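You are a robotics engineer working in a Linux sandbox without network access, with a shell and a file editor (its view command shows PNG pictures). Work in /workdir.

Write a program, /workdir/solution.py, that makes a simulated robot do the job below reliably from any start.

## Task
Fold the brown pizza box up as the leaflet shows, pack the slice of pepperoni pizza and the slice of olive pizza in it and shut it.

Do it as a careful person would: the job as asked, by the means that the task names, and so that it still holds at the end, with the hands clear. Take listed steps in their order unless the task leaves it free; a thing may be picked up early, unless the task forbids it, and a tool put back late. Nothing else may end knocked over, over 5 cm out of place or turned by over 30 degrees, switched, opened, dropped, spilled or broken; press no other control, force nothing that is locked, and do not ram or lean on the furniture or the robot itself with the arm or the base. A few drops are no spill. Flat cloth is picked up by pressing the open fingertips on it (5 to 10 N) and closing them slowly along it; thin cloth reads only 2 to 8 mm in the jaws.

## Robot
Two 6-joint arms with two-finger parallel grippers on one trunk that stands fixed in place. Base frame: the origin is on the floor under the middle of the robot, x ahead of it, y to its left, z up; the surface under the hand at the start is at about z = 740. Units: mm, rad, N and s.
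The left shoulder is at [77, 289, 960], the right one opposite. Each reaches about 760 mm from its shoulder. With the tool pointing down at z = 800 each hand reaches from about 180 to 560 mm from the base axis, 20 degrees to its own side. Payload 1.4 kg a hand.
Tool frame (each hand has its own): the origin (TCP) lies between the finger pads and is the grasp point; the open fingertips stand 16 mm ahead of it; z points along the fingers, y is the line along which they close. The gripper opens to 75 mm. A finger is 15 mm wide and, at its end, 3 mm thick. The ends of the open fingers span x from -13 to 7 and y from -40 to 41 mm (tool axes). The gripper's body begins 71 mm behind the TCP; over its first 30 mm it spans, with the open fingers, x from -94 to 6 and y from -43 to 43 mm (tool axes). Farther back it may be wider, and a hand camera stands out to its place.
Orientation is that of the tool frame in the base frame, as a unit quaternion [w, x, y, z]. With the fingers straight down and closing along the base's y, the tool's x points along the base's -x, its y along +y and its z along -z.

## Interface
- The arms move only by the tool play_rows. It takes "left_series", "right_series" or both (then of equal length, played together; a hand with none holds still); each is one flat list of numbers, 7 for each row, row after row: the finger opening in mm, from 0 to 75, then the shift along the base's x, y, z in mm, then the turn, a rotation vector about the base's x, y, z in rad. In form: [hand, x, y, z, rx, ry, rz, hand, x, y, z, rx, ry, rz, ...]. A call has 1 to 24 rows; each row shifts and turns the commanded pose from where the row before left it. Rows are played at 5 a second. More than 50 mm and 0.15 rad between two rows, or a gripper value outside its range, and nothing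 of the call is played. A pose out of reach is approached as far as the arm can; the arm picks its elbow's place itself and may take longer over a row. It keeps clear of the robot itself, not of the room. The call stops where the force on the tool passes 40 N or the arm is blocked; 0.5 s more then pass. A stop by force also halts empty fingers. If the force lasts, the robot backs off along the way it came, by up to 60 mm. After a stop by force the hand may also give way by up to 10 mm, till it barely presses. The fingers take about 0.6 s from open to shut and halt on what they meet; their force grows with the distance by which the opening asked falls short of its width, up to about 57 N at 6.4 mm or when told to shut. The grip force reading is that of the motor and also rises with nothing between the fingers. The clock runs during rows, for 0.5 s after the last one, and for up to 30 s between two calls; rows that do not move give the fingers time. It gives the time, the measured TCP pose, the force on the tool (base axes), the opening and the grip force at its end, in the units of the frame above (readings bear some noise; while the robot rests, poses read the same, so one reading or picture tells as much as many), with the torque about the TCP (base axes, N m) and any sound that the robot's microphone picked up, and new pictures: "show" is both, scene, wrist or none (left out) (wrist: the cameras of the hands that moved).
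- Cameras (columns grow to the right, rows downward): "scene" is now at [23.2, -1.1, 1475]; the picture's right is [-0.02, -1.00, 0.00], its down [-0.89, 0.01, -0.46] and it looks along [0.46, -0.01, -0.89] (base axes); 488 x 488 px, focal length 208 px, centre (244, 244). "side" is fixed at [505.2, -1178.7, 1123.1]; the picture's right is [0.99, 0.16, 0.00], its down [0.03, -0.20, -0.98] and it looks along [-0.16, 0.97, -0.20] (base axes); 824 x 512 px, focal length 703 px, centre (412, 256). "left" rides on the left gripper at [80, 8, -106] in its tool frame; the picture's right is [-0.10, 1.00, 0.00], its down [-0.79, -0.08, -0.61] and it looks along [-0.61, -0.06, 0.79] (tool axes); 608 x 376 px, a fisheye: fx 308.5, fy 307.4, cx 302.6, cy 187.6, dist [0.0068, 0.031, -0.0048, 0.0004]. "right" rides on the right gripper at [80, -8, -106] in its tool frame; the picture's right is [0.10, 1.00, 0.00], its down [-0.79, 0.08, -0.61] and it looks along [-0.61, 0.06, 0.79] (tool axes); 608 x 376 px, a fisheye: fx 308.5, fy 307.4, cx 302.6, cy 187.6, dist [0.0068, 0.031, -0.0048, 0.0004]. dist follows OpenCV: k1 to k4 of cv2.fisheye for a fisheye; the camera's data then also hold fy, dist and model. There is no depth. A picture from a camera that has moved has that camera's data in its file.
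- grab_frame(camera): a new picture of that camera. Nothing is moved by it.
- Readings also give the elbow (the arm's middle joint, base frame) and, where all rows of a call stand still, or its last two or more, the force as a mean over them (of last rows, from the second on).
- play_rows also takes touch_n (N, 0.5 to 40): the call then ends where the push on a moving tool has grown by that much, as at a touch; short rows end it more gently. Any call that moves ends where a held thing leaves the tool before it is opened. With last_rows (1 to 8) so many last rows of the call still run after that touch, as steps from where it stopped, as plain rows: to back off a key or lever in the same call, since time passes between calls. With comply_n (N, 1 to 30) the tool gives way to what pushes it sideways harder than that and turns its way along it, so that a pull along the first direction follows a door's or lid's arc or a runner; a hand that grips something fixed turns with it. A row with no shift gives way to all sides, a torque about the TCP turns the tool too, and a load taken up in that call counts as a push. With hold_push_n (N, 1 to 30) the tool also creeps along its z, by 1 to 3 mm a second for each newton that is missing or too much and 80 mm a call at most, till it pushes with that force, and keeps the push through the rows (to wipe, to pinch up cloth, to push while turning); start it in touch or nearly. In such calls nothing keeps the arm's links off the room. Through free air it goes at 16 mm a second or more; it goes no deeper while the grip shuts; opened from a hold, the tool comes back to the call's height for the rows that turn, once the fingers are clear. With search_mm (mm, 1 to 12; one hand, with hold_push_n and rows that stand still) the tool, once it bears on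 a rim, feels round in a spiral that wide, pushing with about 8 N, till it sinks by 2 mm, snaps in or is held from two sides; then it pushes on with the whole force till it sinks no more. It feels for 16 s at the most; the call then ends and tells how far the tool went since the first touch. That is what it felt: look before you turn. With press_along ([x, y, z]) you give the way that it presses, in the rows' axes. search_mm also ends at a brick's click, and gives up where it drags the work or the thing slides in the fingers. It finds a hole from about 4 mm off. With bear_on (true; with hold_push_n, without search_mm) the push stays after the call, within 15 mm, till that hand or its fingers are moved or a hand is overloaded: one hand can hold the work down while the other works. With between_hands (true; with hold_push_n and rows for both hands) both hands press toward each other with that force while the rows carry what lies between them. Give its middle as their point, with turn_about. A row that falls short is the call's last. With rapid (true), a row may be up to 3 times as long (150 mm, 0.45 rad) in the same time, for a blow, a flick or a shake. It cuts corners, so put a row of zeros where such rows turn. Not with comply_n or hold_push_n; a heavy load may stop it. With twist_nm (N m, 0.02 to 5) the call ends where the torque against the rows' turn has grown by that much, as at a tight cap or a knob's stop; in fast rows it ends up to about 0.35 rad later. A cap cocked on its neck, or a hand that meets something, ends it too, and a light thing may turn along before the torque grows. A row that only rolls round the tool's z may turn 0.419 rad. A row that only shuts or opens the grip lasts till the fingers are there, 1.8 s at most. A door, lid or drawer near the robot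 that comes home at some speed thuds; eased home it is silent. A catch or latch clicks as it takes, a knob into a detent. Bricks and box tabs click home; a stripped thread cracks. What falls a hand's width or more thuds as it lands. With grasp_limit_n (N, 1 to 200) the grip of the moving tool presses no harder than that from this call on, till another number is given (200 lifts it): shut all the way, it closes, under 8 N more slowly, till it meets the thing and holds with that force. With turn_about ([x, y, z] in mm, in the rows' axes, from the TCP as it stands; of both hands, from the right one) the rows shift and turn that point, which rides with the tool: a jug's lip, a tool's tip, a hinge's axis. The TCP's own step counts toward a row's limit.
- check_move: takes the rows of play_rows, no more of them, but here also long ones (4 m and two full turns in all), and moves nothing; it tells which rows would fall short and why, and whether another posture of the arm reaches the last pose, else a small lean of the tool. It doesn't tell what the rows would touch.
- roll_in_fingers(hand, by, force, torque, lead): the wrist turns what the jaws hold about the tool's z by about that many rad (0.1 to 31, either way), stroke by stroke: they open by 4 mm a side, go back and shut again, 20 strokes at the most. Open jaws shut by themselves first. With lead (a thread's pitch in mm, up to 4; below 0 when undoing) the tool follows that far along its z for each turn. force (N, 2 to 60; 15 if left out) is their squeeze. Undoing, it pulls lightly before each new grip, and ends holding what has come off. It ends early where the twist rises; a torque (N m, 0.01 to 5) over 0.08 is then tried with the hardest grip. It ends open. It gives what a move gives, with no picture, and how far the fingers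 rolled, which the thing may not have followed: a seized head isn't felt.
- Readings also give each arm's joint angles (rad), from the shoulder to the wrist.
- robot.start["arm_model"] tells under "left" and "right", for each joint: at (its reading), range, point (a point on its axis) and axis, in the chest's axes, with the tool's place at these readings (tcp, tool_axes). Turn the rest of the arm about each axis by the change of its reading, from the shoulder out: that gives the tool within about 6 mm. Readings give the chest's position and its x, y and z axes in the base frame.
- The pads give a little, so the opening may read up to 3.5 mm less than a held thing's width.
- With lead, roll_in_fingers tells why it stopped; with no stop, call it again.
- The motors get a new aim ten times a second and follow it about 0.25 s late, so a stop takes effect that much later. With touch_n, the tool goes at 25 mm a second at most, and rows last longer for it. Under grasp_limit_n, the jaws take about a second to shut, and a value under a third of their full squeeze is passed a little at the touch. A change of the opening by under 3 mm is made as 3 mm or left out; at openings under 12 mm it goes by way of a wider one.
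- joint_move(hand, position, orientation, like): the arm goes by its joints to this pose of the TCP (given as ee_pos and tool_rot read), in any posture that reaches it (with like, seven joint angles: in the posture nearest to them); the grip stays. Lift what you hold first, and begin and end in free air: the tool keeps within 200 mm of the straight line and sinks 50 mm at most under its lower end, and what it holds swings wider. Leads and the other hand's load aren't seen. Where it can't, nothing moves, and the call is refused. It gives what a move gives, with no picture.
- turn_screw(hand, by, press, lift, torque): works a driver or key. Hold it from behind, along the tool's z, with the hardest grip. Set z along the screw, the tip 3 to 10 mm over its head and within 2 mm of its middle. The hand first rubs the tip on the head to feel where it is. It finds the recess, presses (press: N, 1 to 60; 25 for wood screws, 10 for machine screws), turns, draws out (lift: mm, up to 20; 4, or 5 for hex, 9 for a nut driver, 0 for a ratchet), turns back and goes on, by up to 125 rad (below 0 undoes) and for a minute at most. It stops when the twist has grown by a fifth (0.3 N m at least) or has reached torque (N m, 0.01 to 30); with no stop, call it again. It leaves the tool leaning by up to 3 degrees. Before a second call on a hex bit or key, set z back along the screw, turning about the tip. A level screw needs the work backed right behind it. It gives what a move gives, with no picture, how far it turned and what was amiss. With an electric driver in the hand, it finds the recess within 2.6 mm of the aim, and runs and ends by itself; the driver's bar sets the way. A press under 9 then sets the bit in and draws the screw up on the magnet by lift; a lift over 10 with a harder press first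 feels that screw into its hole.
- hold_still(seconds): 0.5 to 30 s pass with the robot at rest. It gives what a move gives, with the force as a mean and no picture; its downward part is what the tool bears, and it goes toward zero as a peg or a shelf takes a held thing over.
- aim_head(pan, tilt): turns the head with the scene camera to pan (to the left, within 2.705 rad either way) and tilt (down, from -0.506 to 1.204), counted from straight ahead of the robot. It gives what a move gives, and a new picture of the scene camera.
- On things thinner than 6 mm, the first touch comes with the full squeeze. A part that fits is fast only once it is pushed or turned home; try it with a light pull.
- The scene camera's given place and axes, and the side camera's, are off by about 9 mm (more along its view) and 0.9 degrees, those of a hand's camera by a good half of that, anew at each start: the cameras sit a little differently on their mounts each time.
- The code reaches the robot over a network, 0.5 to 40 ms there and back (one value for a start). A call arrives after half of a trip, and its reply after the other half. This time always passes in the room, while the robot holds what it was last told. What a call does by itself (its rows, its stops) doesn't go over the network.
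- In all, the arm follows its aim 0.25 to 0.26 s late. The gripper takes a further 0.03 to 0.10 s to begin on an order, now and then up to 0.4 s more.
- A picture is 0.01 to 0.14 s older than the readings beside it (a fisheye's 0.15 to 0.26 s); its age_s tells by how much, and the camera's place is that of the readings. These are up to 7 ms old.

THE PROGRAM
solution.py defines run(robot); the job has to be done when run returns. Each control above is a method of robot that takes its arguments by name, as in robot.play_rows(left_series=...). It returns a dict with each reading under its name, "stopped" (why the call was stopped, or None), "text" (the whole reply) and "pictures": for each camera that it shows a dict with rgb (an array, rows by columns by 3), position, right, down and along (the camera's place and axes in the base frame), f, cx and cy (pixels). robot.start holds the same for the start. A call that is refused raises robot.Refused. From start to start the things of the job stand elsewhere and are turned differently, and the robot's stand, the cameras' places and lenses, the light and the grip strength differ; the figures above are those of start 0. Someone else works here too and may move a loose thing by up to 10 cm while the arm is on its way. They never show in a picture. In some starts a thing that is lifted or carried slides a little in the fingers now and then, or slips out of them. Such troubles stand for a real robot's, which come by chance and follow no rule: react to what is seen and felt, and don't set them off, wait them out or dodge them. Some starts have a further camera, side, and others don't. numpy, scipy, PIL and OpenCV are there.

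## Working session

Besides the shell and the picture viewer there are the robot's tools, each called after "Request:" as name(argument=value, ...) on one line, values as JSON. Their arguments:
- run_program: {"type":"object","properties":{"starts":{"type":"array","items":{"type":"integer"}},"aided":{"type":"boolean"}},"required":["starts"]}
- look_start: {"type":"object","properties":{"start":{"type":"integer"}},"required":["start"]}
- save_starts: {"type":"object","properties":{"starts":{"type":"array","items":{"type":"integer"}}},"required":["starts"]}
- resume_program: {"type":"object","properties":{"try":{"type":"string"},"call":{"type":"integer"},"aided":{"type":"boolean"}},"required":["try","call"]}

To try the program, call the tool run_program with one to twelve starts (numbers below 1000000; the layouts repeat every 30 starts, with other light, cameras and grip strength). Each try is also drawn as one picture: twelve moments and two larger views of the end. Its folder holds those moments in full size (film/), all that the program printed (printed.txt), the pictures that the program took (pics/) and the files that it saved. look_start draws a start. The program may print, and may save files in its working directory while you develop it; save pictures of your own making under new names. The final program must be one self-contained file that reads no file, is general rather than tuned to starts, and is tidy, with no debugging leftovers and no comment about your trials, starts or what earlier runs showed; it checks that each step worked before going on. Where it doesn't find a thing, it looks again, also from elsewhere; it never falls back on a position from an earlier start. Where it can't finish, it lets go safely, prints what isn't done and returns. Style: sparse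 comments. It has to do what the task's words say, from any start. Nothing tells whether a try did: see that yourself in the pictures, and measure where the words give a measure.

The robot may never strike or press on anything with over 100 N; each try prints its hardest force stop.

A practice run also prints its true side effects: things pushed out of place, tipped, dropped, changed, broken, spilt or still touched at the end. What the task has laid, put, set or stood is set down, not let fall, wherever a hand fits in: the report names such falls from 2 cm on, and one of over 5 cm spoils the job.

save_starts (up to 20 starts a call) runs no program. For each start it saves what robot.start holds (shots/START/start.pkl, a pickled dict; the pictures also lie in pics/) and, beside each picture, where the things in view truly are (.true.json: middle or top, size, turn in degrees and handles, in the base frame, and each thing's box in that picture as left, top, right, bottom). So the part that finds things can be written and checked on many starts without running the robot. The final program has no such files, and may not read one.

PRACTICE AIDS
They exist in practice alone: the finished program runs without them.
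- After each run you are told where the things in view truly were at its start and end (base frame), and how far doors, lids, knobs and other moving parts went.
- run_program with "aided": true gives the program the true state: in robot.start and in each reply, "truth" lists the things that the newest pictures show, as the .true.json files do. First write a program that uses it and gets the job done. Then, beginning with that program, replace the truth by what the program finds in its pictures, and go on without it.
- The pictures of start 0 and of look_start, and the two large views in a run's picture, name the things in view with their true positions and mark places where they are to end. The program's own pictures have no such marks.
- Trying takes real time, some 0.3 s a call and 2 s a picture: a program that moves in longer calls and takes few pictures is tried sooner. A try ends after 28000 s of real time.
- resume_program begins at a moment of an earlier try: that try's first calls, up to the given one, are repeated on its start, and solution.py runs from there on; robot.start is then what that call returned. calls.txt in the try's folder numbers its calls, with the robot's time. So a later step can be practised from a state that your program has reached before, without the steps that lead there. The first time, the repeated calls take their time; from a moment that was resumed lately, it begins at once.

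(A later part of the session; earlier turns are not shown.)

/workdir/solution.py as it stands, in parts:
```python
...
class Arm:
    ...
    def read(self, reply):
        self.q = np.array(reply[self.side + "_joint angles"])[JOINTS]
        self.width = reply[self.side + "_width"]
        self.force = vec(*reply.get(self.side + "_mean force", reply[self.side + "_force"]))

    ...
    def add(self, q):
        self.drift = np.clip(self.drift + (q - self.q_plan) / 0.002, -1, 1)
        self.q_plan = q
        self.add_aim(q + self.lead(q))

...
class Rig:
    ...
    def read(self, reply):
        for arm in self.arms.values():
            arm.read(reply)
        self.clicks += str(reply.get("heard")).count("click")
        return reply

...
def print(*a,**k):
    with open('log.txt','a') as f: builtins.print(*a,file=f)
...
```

```bash
cd /workdir && cat src/d_rig.py; sed -n 324,518p src/g_job.py
```

```text
def attitude(heading, lean=(0, 0), pitch=0):
    """The tool pointing down; the wrist goes over by lean, and back from its heading by pitch."""
    over = rot_exp(rad(vec(-lean[1], lean[0], 0)))
    return over @ turn(Z, rad(heading)) @ DOWN @ turn(Y, -rad(pitch))


def block(p, r, low, high):
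    low, high = vec(*low), vec(*high)
    return p + r @ (low + high) / 2, r, (high - low) / 2


def gap(balls, radii, blocks):
    """The least distance between each stack of balls and some blocks."""
    least = np.full(balls.shape[:-2], 1e3)
    for centre, r, half in blocks:
        d = np.abs((balls - centre) @ r) - half
        far = norm(np.maximum(d, 0), axis=-1) + np.minimum(d.max(-1), 0) - radii
        least = np.minimum(least, far.min(-1))
    return least


def gap_between(a, b):
    square = dot(a, a)[..., None] + dot(b, b)[..., None, :] - 2 * a @ b.swapaxes(-1, -2)
    return (np.sqrt(np.abs(square)) - Chain.RADII[:, None] - Chain.RADII).min((-1, -2))


def card_blocks(frames):
    return [block(p, r, PANELS[name][3].min(0) - 1.4 * Z, PANELS[name][3].max(0) + 1.4 * Z)
            for name, (p, r) in frames.items()]


TRUNK = [block(np.zeros(3), np.eye(3), (-165, -435, 793), (165, 435, 860)),
         block(np.zeros(3), np.eye(3), (-100, -350, 860), (105, 350, 1500))]
TOP = block(np.zeros(3), np.eye(3), (0, -1e3, 0), (1e3, 1e3, TABLE))
SOFT = 4
PARKED = vec(-0.7, 0.05, 1.75, 1.34, 1.57, -0.7)
FINGER = np.vstack([grid((8, -8), (-2, 5), [2]), grid((8, -52), (-2, 24), [-48]),
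                    grid((8, -94), (-2, 36), [-68])])


class Rig:
    """Both arms and the cameras."""

    def __init__(self, robot):
        self.robot = robot
        self.left, self.right = Arm(robot.start, "left"), Arm(robot.start, "right")
        self.arms = {"left": self.left, "right": self.right}
        self.box = Tracker(self.arms)
        self.things, self.edge, self.clicks = [], (np.zeros(3), -X), 0
        self.random = np.random.default_rng(1)

    def other(self, arm):
        return self.right if arm is self.left else self.left

    def room(self, arm, q):
        """How much more than the usual distance the arm keeps from everything."""
        other, true = self.other(arm), arm.balls(q)
        told = arm.chain.balls(q, arm.opening)
        return np.min([
            gap(told[..., :-6, :], Chain.RADII[:-6], TRUNK) - 22,
            gap_between(told, other.chain.balls(other.last_aim(), other.opening)) - 35,
            gap_between(true, other.balls(other.q_plan)) - 25,
            gap(true, Chain.RADII, [TOP, *self.things, *card_blocks(self.box.frames())]) - 30],
            axis=0)

    def route(self, arm, goal):
        """Plan a clear way to some joint angles."""
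        start, share = arm.q_plan, np.linspace(0, 1, 16)[:, None]
        ends = np.minimum(self.room(arm, np.array([start, goal])) - 3, 0)
        allowed = np.r_[ends[0] * (1 - share[:, 0]), ends[1] * share[:, 0]]
        for spread in (0.1, 0.25, 0.5, 0.8):
            stray = self.random.normal(0, spread, (120, 6)) * self.random.random((120, 1)) ** 0.5
            stray[0] = 0
            via = np.clip((start + goal) / 2 + stray, arm.chain.low + 0.25, arm.chain.high - 0.25)
            ways = np.concatenate([start + (via - start)[:, None] * share,
                                   via[:, None] + (goal - via)[:, None] * share], 1)
            clear = (self.room(arm, ways) >= allowed).all(1)
            if clear.any():
                best = via[np.where(clear, norm(stray, axis=1), np.inf).argmin()]
                for a, b in ((start, best), (best, goal)):
                    count = int(np.abs(b - a).max() / 0.1) + 1
                    for t in np.arange(1, count + 1) / count:
                        arm.add(a + (b - a) * t)
                return
        raise Failed(f"there is no clear way for the {arm.side} arm")

    def play(self, **options):
        while any(arm.rows for arm in self.arms.values()):
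            moving = {arm: list(arm.rows) for arm in self.arms.values() if arm.rows}
            count = min(24, max(len(rows) for rows in moving.values()))
            series = {arm.side + "_series": arm.series(count) for arm in moving}
            try:
                reply = self.read(self.robot.play_rows(**series, **options))
            except self.robot.Refused as refusal:
                reply = {"stopped": str(refusal)}
            why = reply["stopped"] or "".join(f"{key} {reply[key]}" for key in reply if "out of reach" in key)
            if why:
                row = self.row_to_resume(why)
                for arm in self.arms.values():
                    rest = moving.get(arm, [])[row - 1:] or [(arm.q_told, arm.opening)]
                    self.take_up(arm)
                    arm.resume(rest)
                if not row:
                    for arm in self.arms.values():
                        arm.forget_plan()
                    raise Failed(why)

    def row_to_resume(self, why):
        """The row from which a call can go on, or 0; a hand too near the robot first steps aside."""
        loose = re.search(r"row (\d+).*held thing left", why)
        if loose and not (self.left.load or self.right.load):
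            return int(loose[1])
        near = re.search(r"(left|right) hand out of reach.*?row (\d+): the arm would meet the (\w+)", why)
        if near and norm(self.arms[near[1]].aside) < 15:
            arm = self.arms[near[1]]
            arm.aside = arm.aside + 6 * (arm.sign * Y if near[3] == "other" else X)
            return int(near[2])
        return 0

    def take_up(self, arm):
        """After a stop, tell the arm the pose that it has, so that its aim is known again."""
        arm.q_told = np.clip(arm.q, arm.chain.low + 0.03, arm.chain.high - 0.03)
        p, r = arm.told = arm.chain.pose(arm.q_told)
        with suppress(self.robot.Refused):
            self.read(self.robot.joint_move(
                hand=arm.side, position=(p - TIP * r[:, 2]).tolist(), like=np.insert(arm.q, 2, 0).tolist(),
                orientation=np.roll(Rotation.from_matrix(r).as_quat(), 1).tolist()))

    def read(self, reply):
        for arm in self.arms.values():
            arm.read(reply)
        self.clicks += str(reply.get("heard")).count("click")
        return reply

    def settle(self, arm, within=1.5):
        self.play()
        for _ in range(3):
            if norm(arm.lag()) < within:
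                break
            arm.trim()
            arm.wait(1)
            self.play()

    def insist(self, *arms):
        """Push a little harder where the card holds the fingers back."""
        self.play()
        for _ in range(2):
            if max(norm(arm.lag()) for arm in arms) < 3:
                break
            for arm in arms:
                force = np.clip(arm.push[:3] + arm.lag() * vec(0.17, 0.17, 0.35), -7, 7)
                arm.line(push=np.r_[force, arm.push[3:]])
                arm.wait(1)
            self.play()

    def clench(self, arm, force=200):
        """Shut the fingers till they meet something or each other."""
        for _ in range(8):
            before = arm.width
            arm.grip(0, 4)
            self.play(grasp_limit_n=force)
            if arm.width < 3.5 or abs(arm.width - before) < 1:
                break

    def move(self, arm, pose, place=None, **pace):
        pose = pose.at(self.box.place if place is None else place)
        arm.line(pose.p, pose.r, pose.opening, pose.push, **pace)

    def travel(self, arm, goal, **options):
        self.route(arm, goal)
        self.play(**options)
        if arm.aside.any():
            arm.aside = np.zeros(3)
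            arm.wait(1)
            self.play()

    def visit(self, arm, pose, place=None):
        pose = pose.at(self.box.place if place is None else place)
        goal, room = arm.solve(pose.p, pose.r)
        if room < -0.25:
            raise Failed(f"a pose is out of the {arm.side} arm's reach")
        arm.push, arm.opening = np.zeros(6), pose.opening
        self.play()
        self.travel(arm, goal, grasp_limit_n=SOFT if arm.load else 200)

    def park(self, arm):
        if np.abs(arm.q_plan - PARKED).max() > 0.02:
            arm.push = np.zeros(6)
            self.travel(arm, PARKED)

    def picture(self, camera):
        """A new picture, in which the robot's own parts are marked."""
        view = self.box.aim(View(self.robot.grab_frame(camera=camera)["pictures"][camera], camera))
        around = unit(grid(*[(-1, 0, 1)] * 3))
        if camera == "scene":
            view.paint(view.free, TRUNK[0][0] + np.sign(around) * (TRUNK[0][2] + vec(8, 8, -20)) - 20 * Z, 0)
        for arm in self.arms.values():
            p, r = arm.pose()
            for side in (1, -1):
                view.paint(view.free, p + (FINGER + arm.width / 2 * Y) * vec(1, side, 1) @ r.T, 0)
            view.paint(view.free, p + grid((8, -45, -96), (-68, 0, 68), (-68, -90)) @ r.T, 0)
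            if arm.side != camera:
                balls = arm.balls(arm.q)[:, None] + around * (Chain.RADII[:, None, None] + 4)
                upper = arm.chain.frames(arm.q)[2][1:3, None] + 48 * around
                for part in (balls[8:13], balls[12:15], balls[[12, 15, 16, 17]], balls[17:23], upper):
                    view.paint(view.free, part.reshape(-1, 3), 0)
        return view
        self.settle(arm, 2.5)
        for angle in np.linspace(start, EAR_FOLD, 18):
            self.move(arm, way.pose(angle, np.interp(angle - start, [10, 26], [0, 1.4])))
        arm.wait(2)
        self.play()
        for angle in np.linspace(EAR_FOLD - 20, 80, 4):
            self.move(arm, way.pose(angle, 0))
        self.play()
        for hand in (arm, holder):
            hand.withdraw(0)
            hand.shift(72 * Z, step=20)
        self.box.expect(hinge, 84, 10)
        self.box.expect(side, self.box.angle(side) - 4, 5)
        self.box.loosen(2)
        self.park(holder)
        self.inspect(arm, root * vec(0.6, 1, 0) + 20 * Z, side, hinge)
        return self.box.angle(hinge) > enough

    def fold_front(self):
        arm, holder, way, hold = self.prepare(Roller.ways(), SideHolder.ways(), enough=-14, moving="front")
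        front, top, inner = (self.box.angle(hinge) for hinge in FRONT)
        self.pinch(holder, hold, SIDES[0], 8)
        holder.withdraw(65, 35)
        self.box.expect(SIDES[0], 77, 3)
        self.pinch(holder, hold, SIDES[1], 8)
        self.inspect(arm, vec(0, -120, 0))
        with self.trying():
            if front < 25:
                self.lift_front(arm, holder, way)
            else:
                self.right_front(arm, holder, way, front, top, inner)
            self.bend_front(arm, holder, way, hold, max(top, 9), max(inner, 6))
            self.roll_front(arm, way, max(inner, 16))
            self.seat_tabs(arm, way)
            self.park(arm)
            holder.withdraw(65, 35)
            self.play()
        self.park(arm)
        return self.turned_out(holder, ROLLED, *UNROLLED)

    def bear_down(self, holder, *force, rows=8):
        holder.line(push=turn(Z, self.box.place[2]) @ force, rows=rows)

    def lift_front(self, arm, holder, way):
        """Tip the box, so that the shut fingers get under its front edge, and raise that."""
        home = holder.pose()[0] - 1.5 * Z
        holder.shift(20 * Z, push=0.5 * Z, step=6)
        self.settle(holder)
        self.visit(arm, way.under(-212, 55))
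        self.clench(arm)
        for y, z in ((-203, 7), (-199, 4)):
            self.move(arm, way.under(y, z), step=8)
            self.settle(arm, 1)
        self.move(arm, way.under(-186, 5, Y), step=4)
        self.move(arm, way.under(-181, 11, (0, 1.5, 0.5)), rows=3)
        self.play()
        holder.line(home, push=-Z, rows=5)
        self.bear_down(holder, 0, -1, -20)
        self.move(arm, way.under(-183, 13, (0, 2.5, 2)), rows=5)
        arm.wait(6)
        for angle in range(10, 91, 5):
            self.move(arm, way.raising(angle))
        self.play()

    def right_front(self, arm, holder, way, front, top, inner):
        """Stand a front wall up again that has sprung back."""
        first = way.rolling(top - 10, inner, 32, -36, 0, 48, front - 10)
        self.visit(arm, first.off(60 * upward(54, -1)))
        self.bear_down(holder, 0, -1, -20)
        self.move(arm, first, step=8)
        for angle in np.linspace(front, 90.5, 10):
            self.move(arm, way.rolling(top + 5, inner + 5, 32, -36, 2.3, 48, angle), step=8)
        self.play()

    def bend_front(self, arm, holder, way, hold, top, inner):
        """Bend the inner wall over the first ear, and hold it while the holder changes sides."""
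        for hinge, angle in zip((*FRONT, *FRONT_EARS), (89, top, inner, 90, 90)):
            self.box.expect(hinge, angle, 3 + top / 10)
        self.box.x[:2] -= 0.6 * holder.lag()[:2]
        self.box.loosen(4)
        if self.glance(arm, "front", held=True) and self.box.angle("front") < 70:
            raise Failed("the front wall stayed down")
        if top < 15:
            self.move(arm, way.rolling(10, 7, 33, -32, 3.5, 48), rows=8)
        self.bear_down(holder, 0, -3, -20)
        for angle in (15, 25, 35, 45):
            self.move(arm, way.rolling(max(angle, top), max(inner, 13), 32, -38, 5, 48), rows=3)
        self.play(grasp_limit_n=25)
        self.move(arm, way.bent(max(inner, 16)), rows=4)
        self.bear_down(holder, 0, 0, -10, rows=4)
        self.play()
        holder.withdraw(65, 35)
        self.play()
        for hinge, angle in zip(("top", "inner", *SIDES, *FRONT_EARS), (60, max(inner, 13), 80, 86, 107, 95)):
            self.box.expect(hinge, angle, 4)
        self.box.loosen(2)
        self.pinch(holder, hold, SIDES[0], 8, held=True)
        holder.line(holder.pose()[0] - 2 * Z)
        self.bear_down(holder, 0, -3, -20)
        for hinge, angle in zip(("top", SIDES[0], FRONT_EARS[0]), (73, 90, 90)):
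            self.box.expect(hinge, angle, 3)
        self.glance(arm, held=True)

    def roll_front(self, arm, way, inner):
        self.move(arm, way.bent(inner, 1), rows=8)
        arm.wait(2)
        self.play()
        self.move(arm, way.rolled(54 + inner), rows=8)
        for angle in np.linspace(64 + inner, 160, 9):
            self.move(arm, way.rolled(angle), rows=3)
            arm.wait(1)
        self.play(grasp_limit_n=25)

    def seat_tabs(self, arm, way):
        """Squeeze the inner wall against the ears; the inner finger rises, so that the tabs can slide."""
        for enough in (10.5, 10.5, 10.5, 11.5, 12.5, 14):
            self.move(arm, way.squeezing(3, arm.width + 3), rows=3)
            for share in np.linspace(0.2, 1, 5):
                self.move(arm, way.squeezing(3 - 7 * share, arm.width * (1 - share)), rows=2)
                arm.wait(2)
            self.play(grasp_limit_n=40)
            if arm.width < enough and self.rock_tabs(arm, way):
                break
        arm.withdraw(62, 35)
        self.play(grasp_limit_n=20)

    def rock_tabs(self, arm, way):
        """Rock the tabs into their slots; tells whether the wall stays doubled."""
        for lean, limit, force in ((5, 40, 14), (-3, 20, 1), (6, 20, 16), (-3, 12, 1), (6, 12, 13), (5, 7, 8)):
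            self.move(arm, way.squeezing(lean, 0, force), rows=4)
            arm.wait(3)
            self.play(grasp_limit_n=limit)
            if self.clicks > 1:
                return True
        arm.line(push=np.zeros(3), rows=2)
        arm.grip(24, 18)
        self.play()
        self.clench(arm, 8)
        return arm.width < 13

    def latch(self):
        arm, way = self.prepare(Latcher.ways())
        self.visit(arm, way.ridge(35).off(0, 75))
        self.look(arm)
        self.clench(arm)
        self.move(arm, way.ridge(15))
        self.settle(arm, 1)
        self.move(arm, way.ridge(1), step=5)
        self.move(arm, way.ridge(0, 22), rows=12)
        arm.wait(2)
        self.play()
        arm.withdraw(40)
        self.play()
        self.box.loosen(2)
        return self.clicks > 1

    def raise_back(self):
        holds = [way for way in Presser.ways(grid((-40, 0, 40), (-20, 15)), 15 * Y) if way.clears_walls()]
        arm, holder, way, hold = self.prepare(Hoister.ways(WINGS), holds, enough=-10, moving="back")
        self.inspect(holder, 20 * Z, *{"back"} - self.box.fixed)
        self.hold_down(holder, hold)
        wing, start = self.pinch(arm, way, way.wall, 14), self.box.angle("back")
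        self.box.expect("back", start + 8, 8)
        for angle in np.linspace(start, way.top, 16):
            self.move(arm, way.raised(angle, 3.5))
        arm.wait(3)
        self.play()
        for angle in np.linspace(way.top, 20, 10):
            self.move(arm, way.raised(angle))
        arm.withdraw(50, 30)
        self.play()
        holder.withdraw(0)
        holder.shift(72 * Z, step=20)
        self.box.expect(way.wall, wing, 3)
        self.box.expect("back", 20, 8)
        self.box.loosen(3)
        self.park(arm)
        self.inspect(holder, vec(0, 60, 40), "back")
        if self.box.angle("back") > 11:
            return True
        self.check_ears()
        return False

    def floor_at(self, place):
        if (np.abs(within(self.box.place, place)[:2]) < 88).all():
            return CARD
        return BOARD[2] * (np.abs(within(self.board, place)) < BOARD + 12)[:2].all()

    def slice_picture(self, arm):
        """A hand's picture, without the red of the box's shaded walls and of upright slices."""
        view = self.still_picture(arm)
        for name, (p, r) in list(self.box.frames().items())[1:]:
            view.paint(view.redness, p + PANELS[name][3] @ r.T, 0)
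        for place in (self.slices[kind] for kind in KINDS if kind in self.slices):
            view.paint(view.redness, placed(place, 1.1 * SLICE_RIM + (self.floor_at(place) + SLICE_TOP) * Z), 0)
```

```bash
cd /workdir && grep -n least_squares src/*.py; cat > dev/final.sh <<'EOF'
#!/bin/bash
cd /workdir; python3 - <<'P'
import glob
open('solution.py','w').write('\n\n\n'.join(open(f).read().strip('\n') for f in sorted(glob.glob('src/[a-z]_*.py')))+'\n')
P
python3 -c "import solution"; wc solution.py
EOF
chmod +x dev/final.sh; dev/final.sh; cat > dev/lint.py <<'EOF'
import ast,re,collections
s=open('/workdir/solution.py').read();t=ast.parse(s)
names=collections.Counter(re.findall(r'[A-Za-z_]\w*',s))
for n in ast.walk(t):
    if isinstance(n,(ast.FunctionDef,ast.ClassDef)) and names[n.name]<2: print('unused def',n.name,n.lineno)
    if isinstance(n,(ast.Import,ast.ImportFrom)):
        for a in n.names:
            if names[(a.asname or a.name)]<2: print('unused import',a.name)
    if isinstance(n,ast.FunctionDef):
        loads={x.id for x in ast.walk(n) if isinstance(x,ast.Name) and isinstance(x.ctx,ast.Load)}
        st={x.id for x in ast.walk(n) if isinstance(x,ast.Name) and isinstance(x.ctx,ast.Store)}|{a.arg for a in n.args.args}
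        u=st-loads-{'_','self','cls'}
        if u: print('unused var',n.name,n.lineno,u)
for n in t.body:
    if isinstance(n,ast.Assign):
        for x in ast.walk(n):
            if isinstance(x,ast.Name) and isinstance(x.ctx,ast.Store) and names[x.id]<2: print('unused const',x.id)
att=collections.defaultdict(set)
for n in ast.walk(t):
    if isinstance(n,ast.Attribute): att[n.attr].add(type(n.ctx).__name__)
print('attrs never read',[a for a,c in att.items() if 'Load' not in c])
L=[len(l) for l in s.splitlines()];print({k:sum(l>k for l in L) for k in (100,105,110,115,120)})
EOF
python3 dev/lint.py; grep -n '#' solution.py | cut -c1-150; python3 -m pyflakes --version; python3 -m black --version
```

```text
src/a_geo.py:10:from scipy.optimize import least_squares
  2662  14574 122414 solution.py
unused import least_squares
attrs never read ['force']
{100: 72, 105: 33, 110: 5, 115: 0, 120: 0}
82:    # Balls that cover the hand: place in the tool frame, radius, and the finger they ride on.
293:    # Joint offsets, joint gains, backlash, shift of the base, shift and turn of the camera.
2439:        # Fingertips that drag on the board stop short of the slice.
python3.13: No module named pyflakes
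python3.13: No module named black
```

```bash
cd /workdir && cat src/c_find.py src/f_plan.py
```

```text
BOARD = vec(70, 120, 12)
SHEET = vec(135, 210, 265)
SLICE_TOP, CRUST_TOP, SLICE_LENGTH, SLICE_TAPER = 13.8, 18.0, 99.0, rad(18.5)
TOPPINGS = np.array([[0, -9, 0], [-11.6, 17, 0], [10.7, 14.5, 0]])
UPTURNED = "upturned"
TOPPING_RADII = {"pepperoni": (0, 9.5), "olive": (2.4, 6.3)}


def grid(*axes):
    return np.stack(np.meshgrid(*axes, indexing="ij"), -1).reshape(-1, len(axes)).astype(float)


def placed(places, points):
    """Points of a thing in the base frame, for stacked places (x, y, turn) on the table."""
    x, y, angle = (np.asarray(places)[..., i, None] for i in range(3))
    c, s, (u, v, w) = np.cos(angle), np.sin(angle), points.T
    return np.stack([x + c * u - s * v, y + s * u + c * v, TABLE + w + 0 * x], -1)


def within(frame, place):
    """A place as seen from another one."""
    return (place - frame) @ turn(Z, frame[2])


def apart(a, b):
    return np.hypot(norm((a - b)[..., :2], axis=-1), 150 * wrap((a - b)[..., 2]))


def best_place(score, seeds, spread, known=None):
    """Climb from the best seeds to the highest score; a known place stays unless clearly beaten."""
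    random = np.random.default_rng(0)
    marks = np.concatenate([score(part) for part in np.array_split(seeds, len(seeds) // 1000 + 1)])
    places = seeds[np.argsort(-marks)[:16]]
    for share in 0.62 ** np.arange(8):
        strays = np.r_[np.zeros((1, 3)), random.normal(0, share, (40, 3)) * spread]
        tried = places[:, None] + strays
        marks = score(tried)
        keep = np.argsort(-marks.max(1))[:len(places) * 2 // 3 + 1]
        places = tried[keep, marks[keep].argmax(1)]
    if known is not None and marks.max() < max(score(known) + 0.3, 0.55):
        return known, score(known)
    return places[0], marks.max()


def contrast(view, image, inner, outer):
    """A score of places: how much more the image holds at the inner points than at the outer."""
    def mean(places, points):
        return view.pick(image, placed(places, points)).mean(-1)

    return lambda places: (mean(places, inner) - mean(places, outer)) / 2


def find_box(view, folds):
    shadow = np.zeros((200, 200), "u1")
    for name, (p, r) in panel_frames(None, folds).items():
        corners = p + PANELS[name][3] @ r.T
        cv2.fillPoly(shadow, [np.int32(np.round(corners[:, :2] / 5 + 100))], 1)
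    depth = cv2.blur(shadow.astype("f4"), (11, 11))
    inner, outer = (np.c_[np.argwhere(band)[::13, ::-1] * 5.0 - 500, np.zeros(-(-band.sum() // 13))]
                    for band in ((shadow > 0) & (depth < 0.99), (shadow == 0) & (depth > 0.01)))
    seeds = grid(np.arange(175, 700, 30), np.arange(-500, 550, 30), rad(np.arange(-180, 180, 10)))
    return best_place(contrast(view, view.brown, inner, outer), seeds, vec(12, 12, 0.07))


def find_board(view, frames, known=None):
    brown = view.brown.copy()
    for name, (p, r) in frames.items():
        view.paint(brown, p + PANELS[name][3] @ r.T, 0)
    spots = grid(np.arange(-77, 78, 14), np.arange(-127.5, 128, 15), BOARD[2:])
    depth = (BOARD - np.abs(spots))[:, :2].min(1)
    score = contrast(view, brown, spots[(depth > 0) & (depth < 25)], spots[depth < 0])
    seeds = grid(np.arange(175, 800, 25), np.arange(-550, 550, 25), rad(np.arange(0, 180, 18)))
    return best_place(score, seeds, vec(10, 10, 0.12), known)


def find_leaflet(views, known=None):
    """The middle of the foot of the white sheet that leans beyond the work."""
    rim = np.array([[t, side, 0, side] for t in np.linspace(0.05, 0.9, 7) for side in (-1, 1)]
                   + [[0, t, -1, 0] for t in np.linspace(-0.95, 0.95, 16)]
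                   + [[1, t, 1, 0] for t in np.linspace(-0.9, 0.9, 6)])
    plane = np.array([SHEET * vec(1, 0, 1), SHEET * Y])
    spots, out = rim[:, :2] @ plane, rim[:, 2:] @ unit(plane)
    whites = [np.where(view.free & (view.brown < 0), np.log(view.smooth.min(2) + 10), np.nan)
              for view in views]

    def score(places):
        total = 0
        for view, white in zip(views, whites):
            for width in (5, 14):
                inner, outer = (view.pick(white, placed(places, spots + side * width * out), np.nan)
                                for side in (-1, 1))
                total += np.nan_to_num(np.clip((inner - outer) / 0.2, -0.3, 1)).mean(-1) / 2
        return total

    seeds = grid(np.arange(400, 900, 20), np.arange(-400, 600, 40), rad(np.arange(-48, 49, 6)))
    return best_place(score, seeds, vec(10, 20, 0.05), known)


def board_blocks(place):
    """The board, and the food that lies within its rim."""
    return [block(vec(*place[:2], TABLE), turn(Z, place[2]), -size, size)
            for size in (BOARD, BOARD + vec(-14, -22, CRUST_TOP))]


def leaflet_block(place):
    r = turn(Z, place[2]) @ turn(Y, np.arctan2(SHEET[0], SHEET[2]))
    return block(vec(*place[:2], TABLE), r, (-6, -SHEET[1] - 15, 0), (150, SHEET[1] + 15, 305))


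def find_table_edge(view, place):
    """A point on the table's near edge, or where the trunk hides the table, and its normal."""
    light, middle = np.log(view.smooth[..., 2] + 20), vec(*place[:2], TABLE)
    plain = cv2.erode(view.free * (view.brown < 0.9), np.ones((5, 5), "u1"))
    reach, found = np.arange(50, max(place[0] - 170, 60), 1.5), []
    for angle in rad(np.arange(-4, 4.1, 0.25)):
        normal = turn(Z, angle) @ -X
        lines = (middle + reach[:, None, None] * normal
                 + np.linspace(place[1] - 500, place[1] + 330, 150)[:, None] * cross(Z, normal))
        pixels, seen = view.pixel(lines), view.pick(plain, lines) > 0
        across = 1.5 * unit(view.pixel(lines + normal) - pixels)
        before, step, after = np.abs(np.diff(
            [cv2.blur(sample(light, pixels + by * across), (5, 1)) for by in (-3, -1, 1, 3)], axis=0))
        share = (seen & (step > before + after / 2 + 0.03)).sum(1) / (seen.sum(1) + 15)
        found += [(far - 80 * mark, far, angle) for far, mark in zip(reach, share) if mark > 0.5]
        if angle == 0:
            found.append((np.inf, reach[view.pick(view.free, lines).sum(1) > 15].max(initial=50), 0))
    _, far, angle = min(found)
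    normal = turn(Z, angle) @ -X
    return middle + far * normal, normal


def slice_spots(extent, margin):
    """Points on a slice's top, how far they are from its tip, and how far beyond its outline."""
    spots = grid(np.arange(-44, 45, 2.2), np.arange(-61.2, 62, 2.2), [SLICE_TOP])
    across, along = np.abs(spots[:, 0]), spots[:, 1] + SLICE_LENGTH / 2
    radius = np.hypot(across, along)
    beyond = np.maximum(across * np.cos(SLICE_TAPER) - along * np.sin(SLICE_TAPER), radius - extent)
    return (values[beyond < margin] for values in (spots, radius, beyond))


def slice_pattern(kind, extent):
    """Points on a slice, the soft shadows that may lie on them, and their brightness without these."""
    spots, radius, _ = slice_spots(extent, -1)
    nearest = norm((spots[:, None] - TOPPINGS)[..., :2], axis=2).min(1)
    light = np.where(nearest == np.clip(nearest, *TOPPING_RADII[kind]), -1.3,
                     np.interp(radius, [81, 83, 86, 89], [0, -0.9, -0.8, -0.35]))
    u, v, _ = spots.T / 50
    shades = np.linalg.qr(np.transpose([u ** i * v ** j for i in range(4) for j in range(4 - i)]))[0]
    return spots, shades, unit(light - light @ shades @ shades.T)


def slice_score(view, kind, floor, extent=96, squash=1):
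    """A score of places: how well the picture matches a slice there."""
    if kind == UPTURNED:
        spots, _, beyond = slice_spots(SLICE_LENGTH, 11)
        spots = spots * vec(squash, 1, 0.7) + floor * Z
        return contrast(view, 2.4 * view.redness, spots[beyond < 0], spots[beyond > 3])
    spots, shades, pattern = slice_pattern(kind, extent)

    def score(places):
        seen = view.pick(view.green, placed(places, spots * vec(squash, 1, 1) + floor * Z))
        seen = seen - seen @ shades @ shades.T
        return seen @ pattern / np.sqrt(dot(seen, seen) + 0.01 * len(spots))

    return score


def find_slice(view, kind, floor, middle, span):
    """The place of a slice that lies on a floor of that height, and how well it matches."""
    score, steps = slice_score(view, kind, floor), np.arange(-span - 50, span + 50, 2.0)
    if kind == UPTURNED:
        seeds = grid(middle[0] + steps[25:-25:6], middle[1] + steps[25:-25:6], rad(np.arange(-180, 180, 20)))
        red = view.pick(view.redness, placed(seeds, TOPPINGS + Z * (floor + SLICE_TOP))).sum(1)
        return best_place(score, seeds[np.argsort(-red)[:1500]], vec(5, 5, 0.12))
    ground = grid(middle[0] + steps, middle[1] + steps, [TABLE + floor + SLICE_TOP])
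    flat = view.pick(view.green, ground).reshape(len(steps), -1).astype(float)
    (spots, _, pattern), seeds = slice_pattern(kind, 96), []
    for angle in rad(np.arange(-180, 180, 9)):
        x, y, _ = turn(Z, angle) @ spots.T
        kernel, area = (np.histogram2d(x, y, np.arange(-57, 58, 2), weights=weights)[0]
                        for weights in (pattern, np.full(len(x), 1 / len(x))))
        spread = cv2.filter2D(flat ** 2, -1, area) - cv2.filter2D(flat, -1, area) ** 2
        match = cv2.filter2D(flat, -1, kernel) / np.sqrt(spread + 0.01)
        peaks = np.flatnonzero(match == cv2.dilate(match, np.ones((5, 5), "u1")))
        seeds += [[*ground[i, :2], angle] for i in peaks[np.argsort(-match.flat[peaks])[:20]]]
    return best_place(score, np.array(seeds), vec(2, 2, 0.08))


def gauge_slice(view, kind, place, floor, squash):
    """From near by, where the fingers may hide the crust: a slice's place and its mark."""
    seeds = place + grid(*[np.arange(-21, 22, 3)] * 2, rad([-10, 0, 10]))
    return best_place(slice_score(view, kind, floor, 76, squash), seeds, vec(1.5, 1.5, 0.05))
def worth(margin):
    """How good it is to have so many millimetres to spare."""
    return np.where(margin > -5, -np.maximum(20 - margin, 0) ** 2 / 16, -np.inf)


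def stacked(ways):
    """The key poses of several ways as arrays: ways by keys."""
    keys = [way.keys() for way in ways]
    return [np.array([[getattr(pose, name) for pose in row] for row in keys], float)
            for name in ("p", "r", "opening", "push")]


def spun(places):
    return Rotation.from_rotvec(places[:, 2:] * Z).as_matrix()


class Planner:
    """Chooses which hand does what, in which way, and where the box has to lie for it."""

    def __init__(self, rig):
        self.rig, self.caution = rig, 0

    def margins(self, arm, keys, places, cards=()):
        """The room that each way leaves at each place, and its planned and told joint angles."""
        p, r, opening, push = keys
        spin = spun(places)[:, None, None]
        origin = np.c_[places[:, :2], np.full(len(places), TABLE + CARD / 2)][:, None, None]
        p = origin + (spin @ p[..., None])[..., 0]
        q, room = arm.solve(p, spin @ r)
        edge, outward = self.rig.edge
        on_table = np.where(push[..., 2] < -3, (edge - p) @ outward - opening / 2, 1e3)
        margin, told = np.minimum(room * 150, on_table).min(-1), q.copy()
        at, way = np.nonzero(margin > -5)
        if len(at):
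            chain, radii, spin, tips = arm.chain, Chain.RADII, spin[at, 0], 0 if cards else 4
            push = (push[way].reshape(len(at), -1, 2, 3) @ spin.swapaxes(-1, -2)).reshape(len(at), -1, 6)
            aims = told[at, way] = q[at, way] + chain.torques(q[at, way], push) / STIFFNESS
            true = arm.balls(q[at, way], opening[way])
            margin[at, way] = np.minimum(margin[at, way], np.min([
                (np.minimum(aims - chain.low, chain.high - aims).min(-1) - 0.04) * 150,
                gap(chain.balls(aims, opening[way])[..., :-6, :], radii[:-6], TRUNK) - 10 - self.caution / 2,
                (gap(true[..., tips:, :], radii[tips:], self.rig.things) - 3) * 1.5,
                gap(true[..., 4:, :], radii[4:], [TOP]) * 3,
                gap((true[..., 4:, :] - origin[at]) @ spin, radii[4:], cards) * 3], (0, 2)))
        return margin, q, told

    def footing(self, places):
        """How far the box keeps from other things and from the table's edge at each place."""
        frames = list(panel_frames(None, self.rig.box.folds).values())
        points = np.array([frames[i][0] + frames[i][1] @ spot
                           for i, spot in zip(SAMPLES[0][::3], SAMPLES[1][::3])])
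        edge, outward = self.rig.edge
        room = [gap(placed(places, points), 0, self.rig.things) - 11,
                (edge - placed(places, np.zeros((1, 3)))[..., 0, :]) @ outward - 90]
        if (points[:, 2] > 20).any():
            room.append(placed(places, points[points[:, 2] > 20])[..., 0].min(-1) - 180)
        return np.min(room, 0)

    def pair(self, arms, keys, costs, found):
        """The best two ways that keep clear of each other: their worth and numbers."""
        picks, true, told = [], [], []
        for arm, key, cost, (margin, q, aims) in zip(arms, keys, costs, found):
            order = np.argsort(cost - worth(margin))[:(margin > -5).sum()]
            pick = np.r_[order[:12], order[12::len(order) // 24 + 1]]
            picks.append(pick)
            true.append(arm.balls(q[pick], key[2][pick]))
            told.append(arm.chain.balls(aims[pick], key[2][pick]))
        apart = np.minimum(gap_between(told[0][:, None], told[1]) - 12 - self.caution,
                           gap_between(true[0][:, None], true[1]) - 4).min(-1)
        margin = np.minimum(apart, np.minimum.outer(found[0][0][picks[0]], found[1][0][picks[1]]))
        value = worth(margin) - np.add.outer(costs[0][picks[0]], costs[1][picks[1]])
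        i, j = np.unravel_index(value.argmax(), value.shape)
        return value[i, j], (picks[0][i], picks[1][j])

    def choose(self, roles, walls=None, enough=-7, teams=None, moving=None):
        """The worth, arms and ways of a step, and the carry (or None) that has to come first."""
        rig, here = self.rig, self.rig.box.place
        teams = teams or [(rig.left, rig.right)[:len(roles)], (rig.right, rig.left)[:len(roles)]]
        keys = [stacked(ways) for ways in roles]
        costs = [np.array([way.cost for way in ways]) for ways in roles]
        costs = [cost - cost.min() + rig.random.random(len(cost)) * self.caution / 3 for cost in costs]
        cards = card_blocks({name: frame for name, frame in panel_frames(None, rig.box.folds).items()
                             if moving not in carried_by(name)})
        best, hopeful = (-np.inf, None, None, None), []

        def consider(places, tolls):
            nonlocal best
            for arms in teams:
                found, bound = [], -tolls
                for arm, key, cost in zip(arms, keys, costs):
                    if bound.max() > best[0]:
                        found.append(self.margins(arm, key, places, cards))
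                        bound = np.minimum(bound, (worth(found[-1][0]) - cost).max(1) - tolls)
                for i in np.argsort(-bound)[:10]:
                    if bound[i] <= best[0]:
                        break
                    hopeful.append(places[i])
                    if len(roles) == 1:
                        value, picks = bound[i], [(worth(found[0][0][i]) - costs[0]).argmax()]
                    else:
                        value, picks = self.pair(arms, keys, costs, [[v[i] for v in f] for f in found])
                        value -= tolls[i]
                    if value > best[0]:
                        carry = self.carry(places[i], walls) if tolls[i] else None
                        if carry or not tolls[i]:
                            best = value, arms, [ways[k] for ways, k in zip(roles, picks)], carry

        def search(places, spread):
            places = places + rig.random.uniform(-1, 1, places.shape) * vec(*spread, 0.09 * bool(walls))
            places = places[self.footing(places) > 0]
            tolls = 5 + norm((places - here) * vec(1, 1, 150), axis=1) / 40
            for part in np.array_split(np.argsort(tolls), len(places) // 60 + 1):
                if len(part) and enough / 2 - tolls[part[0]] > best[0]:
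                    consider(places[part], tolls[part])

        consider(here[None], np.zeros(1))
        if best[0] < enough and walls is not None:
            turns = rad(np.arange(-60, 61, 10)) + here[2] * (abs(here[2]) > 1) if walls else [here[2]]
            search(grid(np.arange(280, 560, 20), np.arange(-200, 420, 25), turns), (10, 12))
            if best[0] < 2 * enough - 8 and hopeful:
                search(np.resize(hopeful, (400, 3)), (15, 20))
        return best

    def rate(self, arm, ways, place):
        """The worth of each way at one place, and its joint angles."""
        margin, q, _ = self.margins(arm, stacked(ways), place[None])
        return worth(margin[0]) - [way.cost for way in ways], q[0]

    def carry(self, goal, walls):
        """An arm, a grip on a wall and a row of places that slide the box to a goal."""
        here, share = self.rig.box.place, np.linspace(0, 1, 9)[:, None]
        bows = np.r_[np.zeros((1, 3)), self.rig.random.normal(0, 1, (30, 3)) * vec(40, 40, 0.15)]
        bows = bows[np.argsort(norm(bows * vec(1, 1, 150), axis=1))]
        paths = here + (goal - here) * share + bows[:, None] * np.sin(np.pi * share)
        room = self.footing(paths)
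        ways = Pincher.ways(walls) if walls else Dragger.ways()
        keys, cost = stacked(ways), np.array([way.cost for way in ways])
        for path in paths[(room >= min(room[0, 0], 0) - 2).all(1)][:2]:
            marks = np.array([worth(self.margins(arm, keys, path[::2])[0].min(0)) - cost
                              for arm in self.rig.arms.values()])
            side, way = np.unravel_index(marks.argmax(), marks.shape)
            if marks.max() > -25:
                return list(self.rig.arms.values())[side], ways[way], path
        return None
```

```bash
cd /workdir && awk 'length>108 {print FILENAME":"FNR": "$0}' src/*.py; grep -n '"""' src/c_track.py src/e_moves.py | cut -c1-170
```

```text
src/c_find.py:172:         seeds = grid(middle[0] + steps[25:-25:6], middle[1] + steps[25:-25:6], rad(np.arange(-180, 180, 20)))
src/c_track.py:101:             return np.array([sample(image, (self.pixel + self.run * by)[own, None] + moved) for by in along])
src/c_track.py:133:         found = (score[rows, best] > 0.1) & (np.abs(steps[best]) < 1) & ((self.kind == OUTLINE) | (reach < 12))
src/c_track.py:350:         _, state, self.fixed, *fit = max(fits, key=lambda fit: fit[0], default=(0, None, self.fixed, *start))
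src/d_rig.py:96:             why = reply["stopped"] or "".join(f"{key} {reply[key]}" for key in reply if "out of reach" in key)
src/d_rig.py:196:             view.paint(view.free, TRUNK[0][0] + np.sign(around) * (TRUNK[0][2] + vec(8, 8, -20)) - 20 * Z, 0)
src/e_moves.py:166:         ways = [cls(("side", -1), *way) for way in grid((22, 30, 38, 45, 55), (0, 180), (5, 15, 25, 33, 40))]
src/f_plan.py:41:                 gap(chain.balls(aims, opening[way])[..., :-6, :], radii[:-6], TRUNK) - 10 - self.caution / 2,
src/g_job.py:8: UNROLLED = [{**dict(zip(FRONT, folds)), **dict.fromkeys(SIDES, (76, 3)), **dict.fromkeys(FRONT_EARS, (86, 7))}
src/g_job.py:289:                 width = max((np.hypot(x, z) - 2) * over, (back * Y + length * upward(reached)) @ upward(lean))
src/g_job.py:314:         spots = [(0, -40), (0, 40), *grid((-60, 0, 60), (170, 240, -175)[:2 + (self.box.angle("front") < 10)])]
src/g_job.py:417:         for hinge, angle in zip(("top", "inner", *SIDES, *FRONT_EARS), (60, max(inner, 13), 80, 86, 107, 95)):
src/g_job.py:452:         for lean, limit, force in ((5, 40, 14), (-3, 20, 1), (6, 20, 16), (-3, 12, 1), (6, 12, 13), (5, 7, 8)):
src/g_job.py:518:             view.paint(view.redness, placed(place, 1.1 * SLICE_RIM + (self.floor_at(place) + SLICE_TOP) * Z), 0)
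src/g_job.py:573:         if best < -11 and any(self.rake(far, places[far]) for far in sorted(kinds, key=lambda k: places[k][0])):
src/g_job.py:665:         if away @ unit(middle - arm.chain.foot) < 15 or marks.max() < -60 or self.floor_at(place) < BOARD[2]:
src/g_job.py:742:         for lid, flap, force in ((64, 80, 2.5), (68, 92, 3.6), (72, 104, 4.5), (76, 104, 4.5), (79, 101, 4)):
src/c_track.py:2:    """Points on the cut edges and creases: panel, place, direction, and the panel across."""
src/c_track.py:37:    """How far along each ray each panel lies; inf where the ray misses it."""
src/c_track.py:62:    """The edges of the box that a view should show: outlines, flat creases and edges over card."""
src/c_track.py:98:        """How much the picture looks like each edge at some offsets across it."""
src/c_track.py:128:        """Search across each edge for its place in the picture."""
src/c_track.py:138:    """How well the box in that state explains the picture, in pixels of edge."""
src/c_track.py:150:    """The share of the box's outline at which card is missing or runs on."""
src/c_track.py:158:    """The place within a span at which the box's outline fits the picture best."""
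src/c_track.py:173:    """A Kalman filter over the box's place and folds and the errors of arms and cameras."""
src/c_track.py:236:        """How each edge shifts across itself with the state."""
src/c_track.py:247:        """Fit the state to the edges in a picture, in which the box seems to have that place."""
src/c_track.py:281:        """Learn a camera's errors from a picture of the box at rest, if it fits."""
src/c_track.py:290:        """Try a fold at every angle, and take the one that the picture speaks for."""
src/c_track.py:301:        """Starting from a place, search for the doubtful folds, and fit all to the edges."""
src/c_track.py:317:        """Find the box in a picture, first near where it was; tells how well that went."""
src/c_track.py:342:        """Which of some sets of folds the picture shows; None if it shows none of them."""
src/c_track.py:355:        """The open fingertips in the picture tell where the camera sits on the hand."""
src/e_moves.py:2:    """Fingertips, tool axes and opening in some frame, and the force and torque to press with."""
src/e_moves.py:21:    """A point on the outer face of the front (-1) or back (1) row of panels, and the way it folds."""
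src/e_moves.py:41:    """One finger pins the card beside a crease while the other raises the panel beyond it."""
src/e_moves.py:62:        """From straight above, a low fold looks like none; it shows better from beyond its edge."""
src/e_moves.py:73:    """The shut fingertips swing an ear in; only their very end touches it, low down."""
src/e_moves.py:85:        """An ear that is bent already resists less, so the soft wrist swings wider."""
src/e_moves.py:114:    """The shut fingertips press on one spot."""
src/e_moves.py:139:    """Grips a side wall, or the doubled front wall, from above."""
src/e_moves.py:162:    """Holds first one side wall, then the other, upright while the front wall is rolled."""
src/e_moves.py:178:    """Lifts the lid by a wing, so near to its crease that only the back wall's crease gives."""
src/e_moves.py:198:    """A hand whose jaws open along the box, so that its pads lie along the cross creases."""
src/e_moves.py:211:        """The front (-1) or the back (1) fingertip at a point."""
src/e_moves.py:218:    """Raises the front wall and rolls the inner wall over the ears."""
src/e_moves.py:243:        """Drawn outward, the ridge creases further although the ears hold the inner wall up."""
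src/e_moves.py:263:    """The shut fingertips lie across the ridge of the front wall and press on it."""
src/e_moves.py:281:    """The shut fingers lift the end of the lid, bring it over, and then back the box up."""
src/e_moves.py:299:        """A creased lid is pushed next to its crease first, or its wings would catch on the ears."""
src/e_moves.py:316:    """Holds the front wall's ridge, tucks the flap in behind it and presses the lid down."""
src/e_moves.py:329:        """The back finger stays on the lid, and the front one passes outside the wall."""
src/e_moves.py:338:    """Takes a slice by its cut sides, next to its centre of weight, and lays it in the box."""
src/e_moves.py:352:        """In the frame in which the slice has that place."""
src/e_moves.py:360:        """Nearer to the middle of the box, clear of its walls."""
src/e_moves.py:373:    """The parted fingertips draw a far slice nearer, along -x."""
src/e_moves.py:391:    """The open fingertips press on the flat blank and slide it."""
src/e_moves.py:409:    """The hand's camera looks down at a spot."""
```

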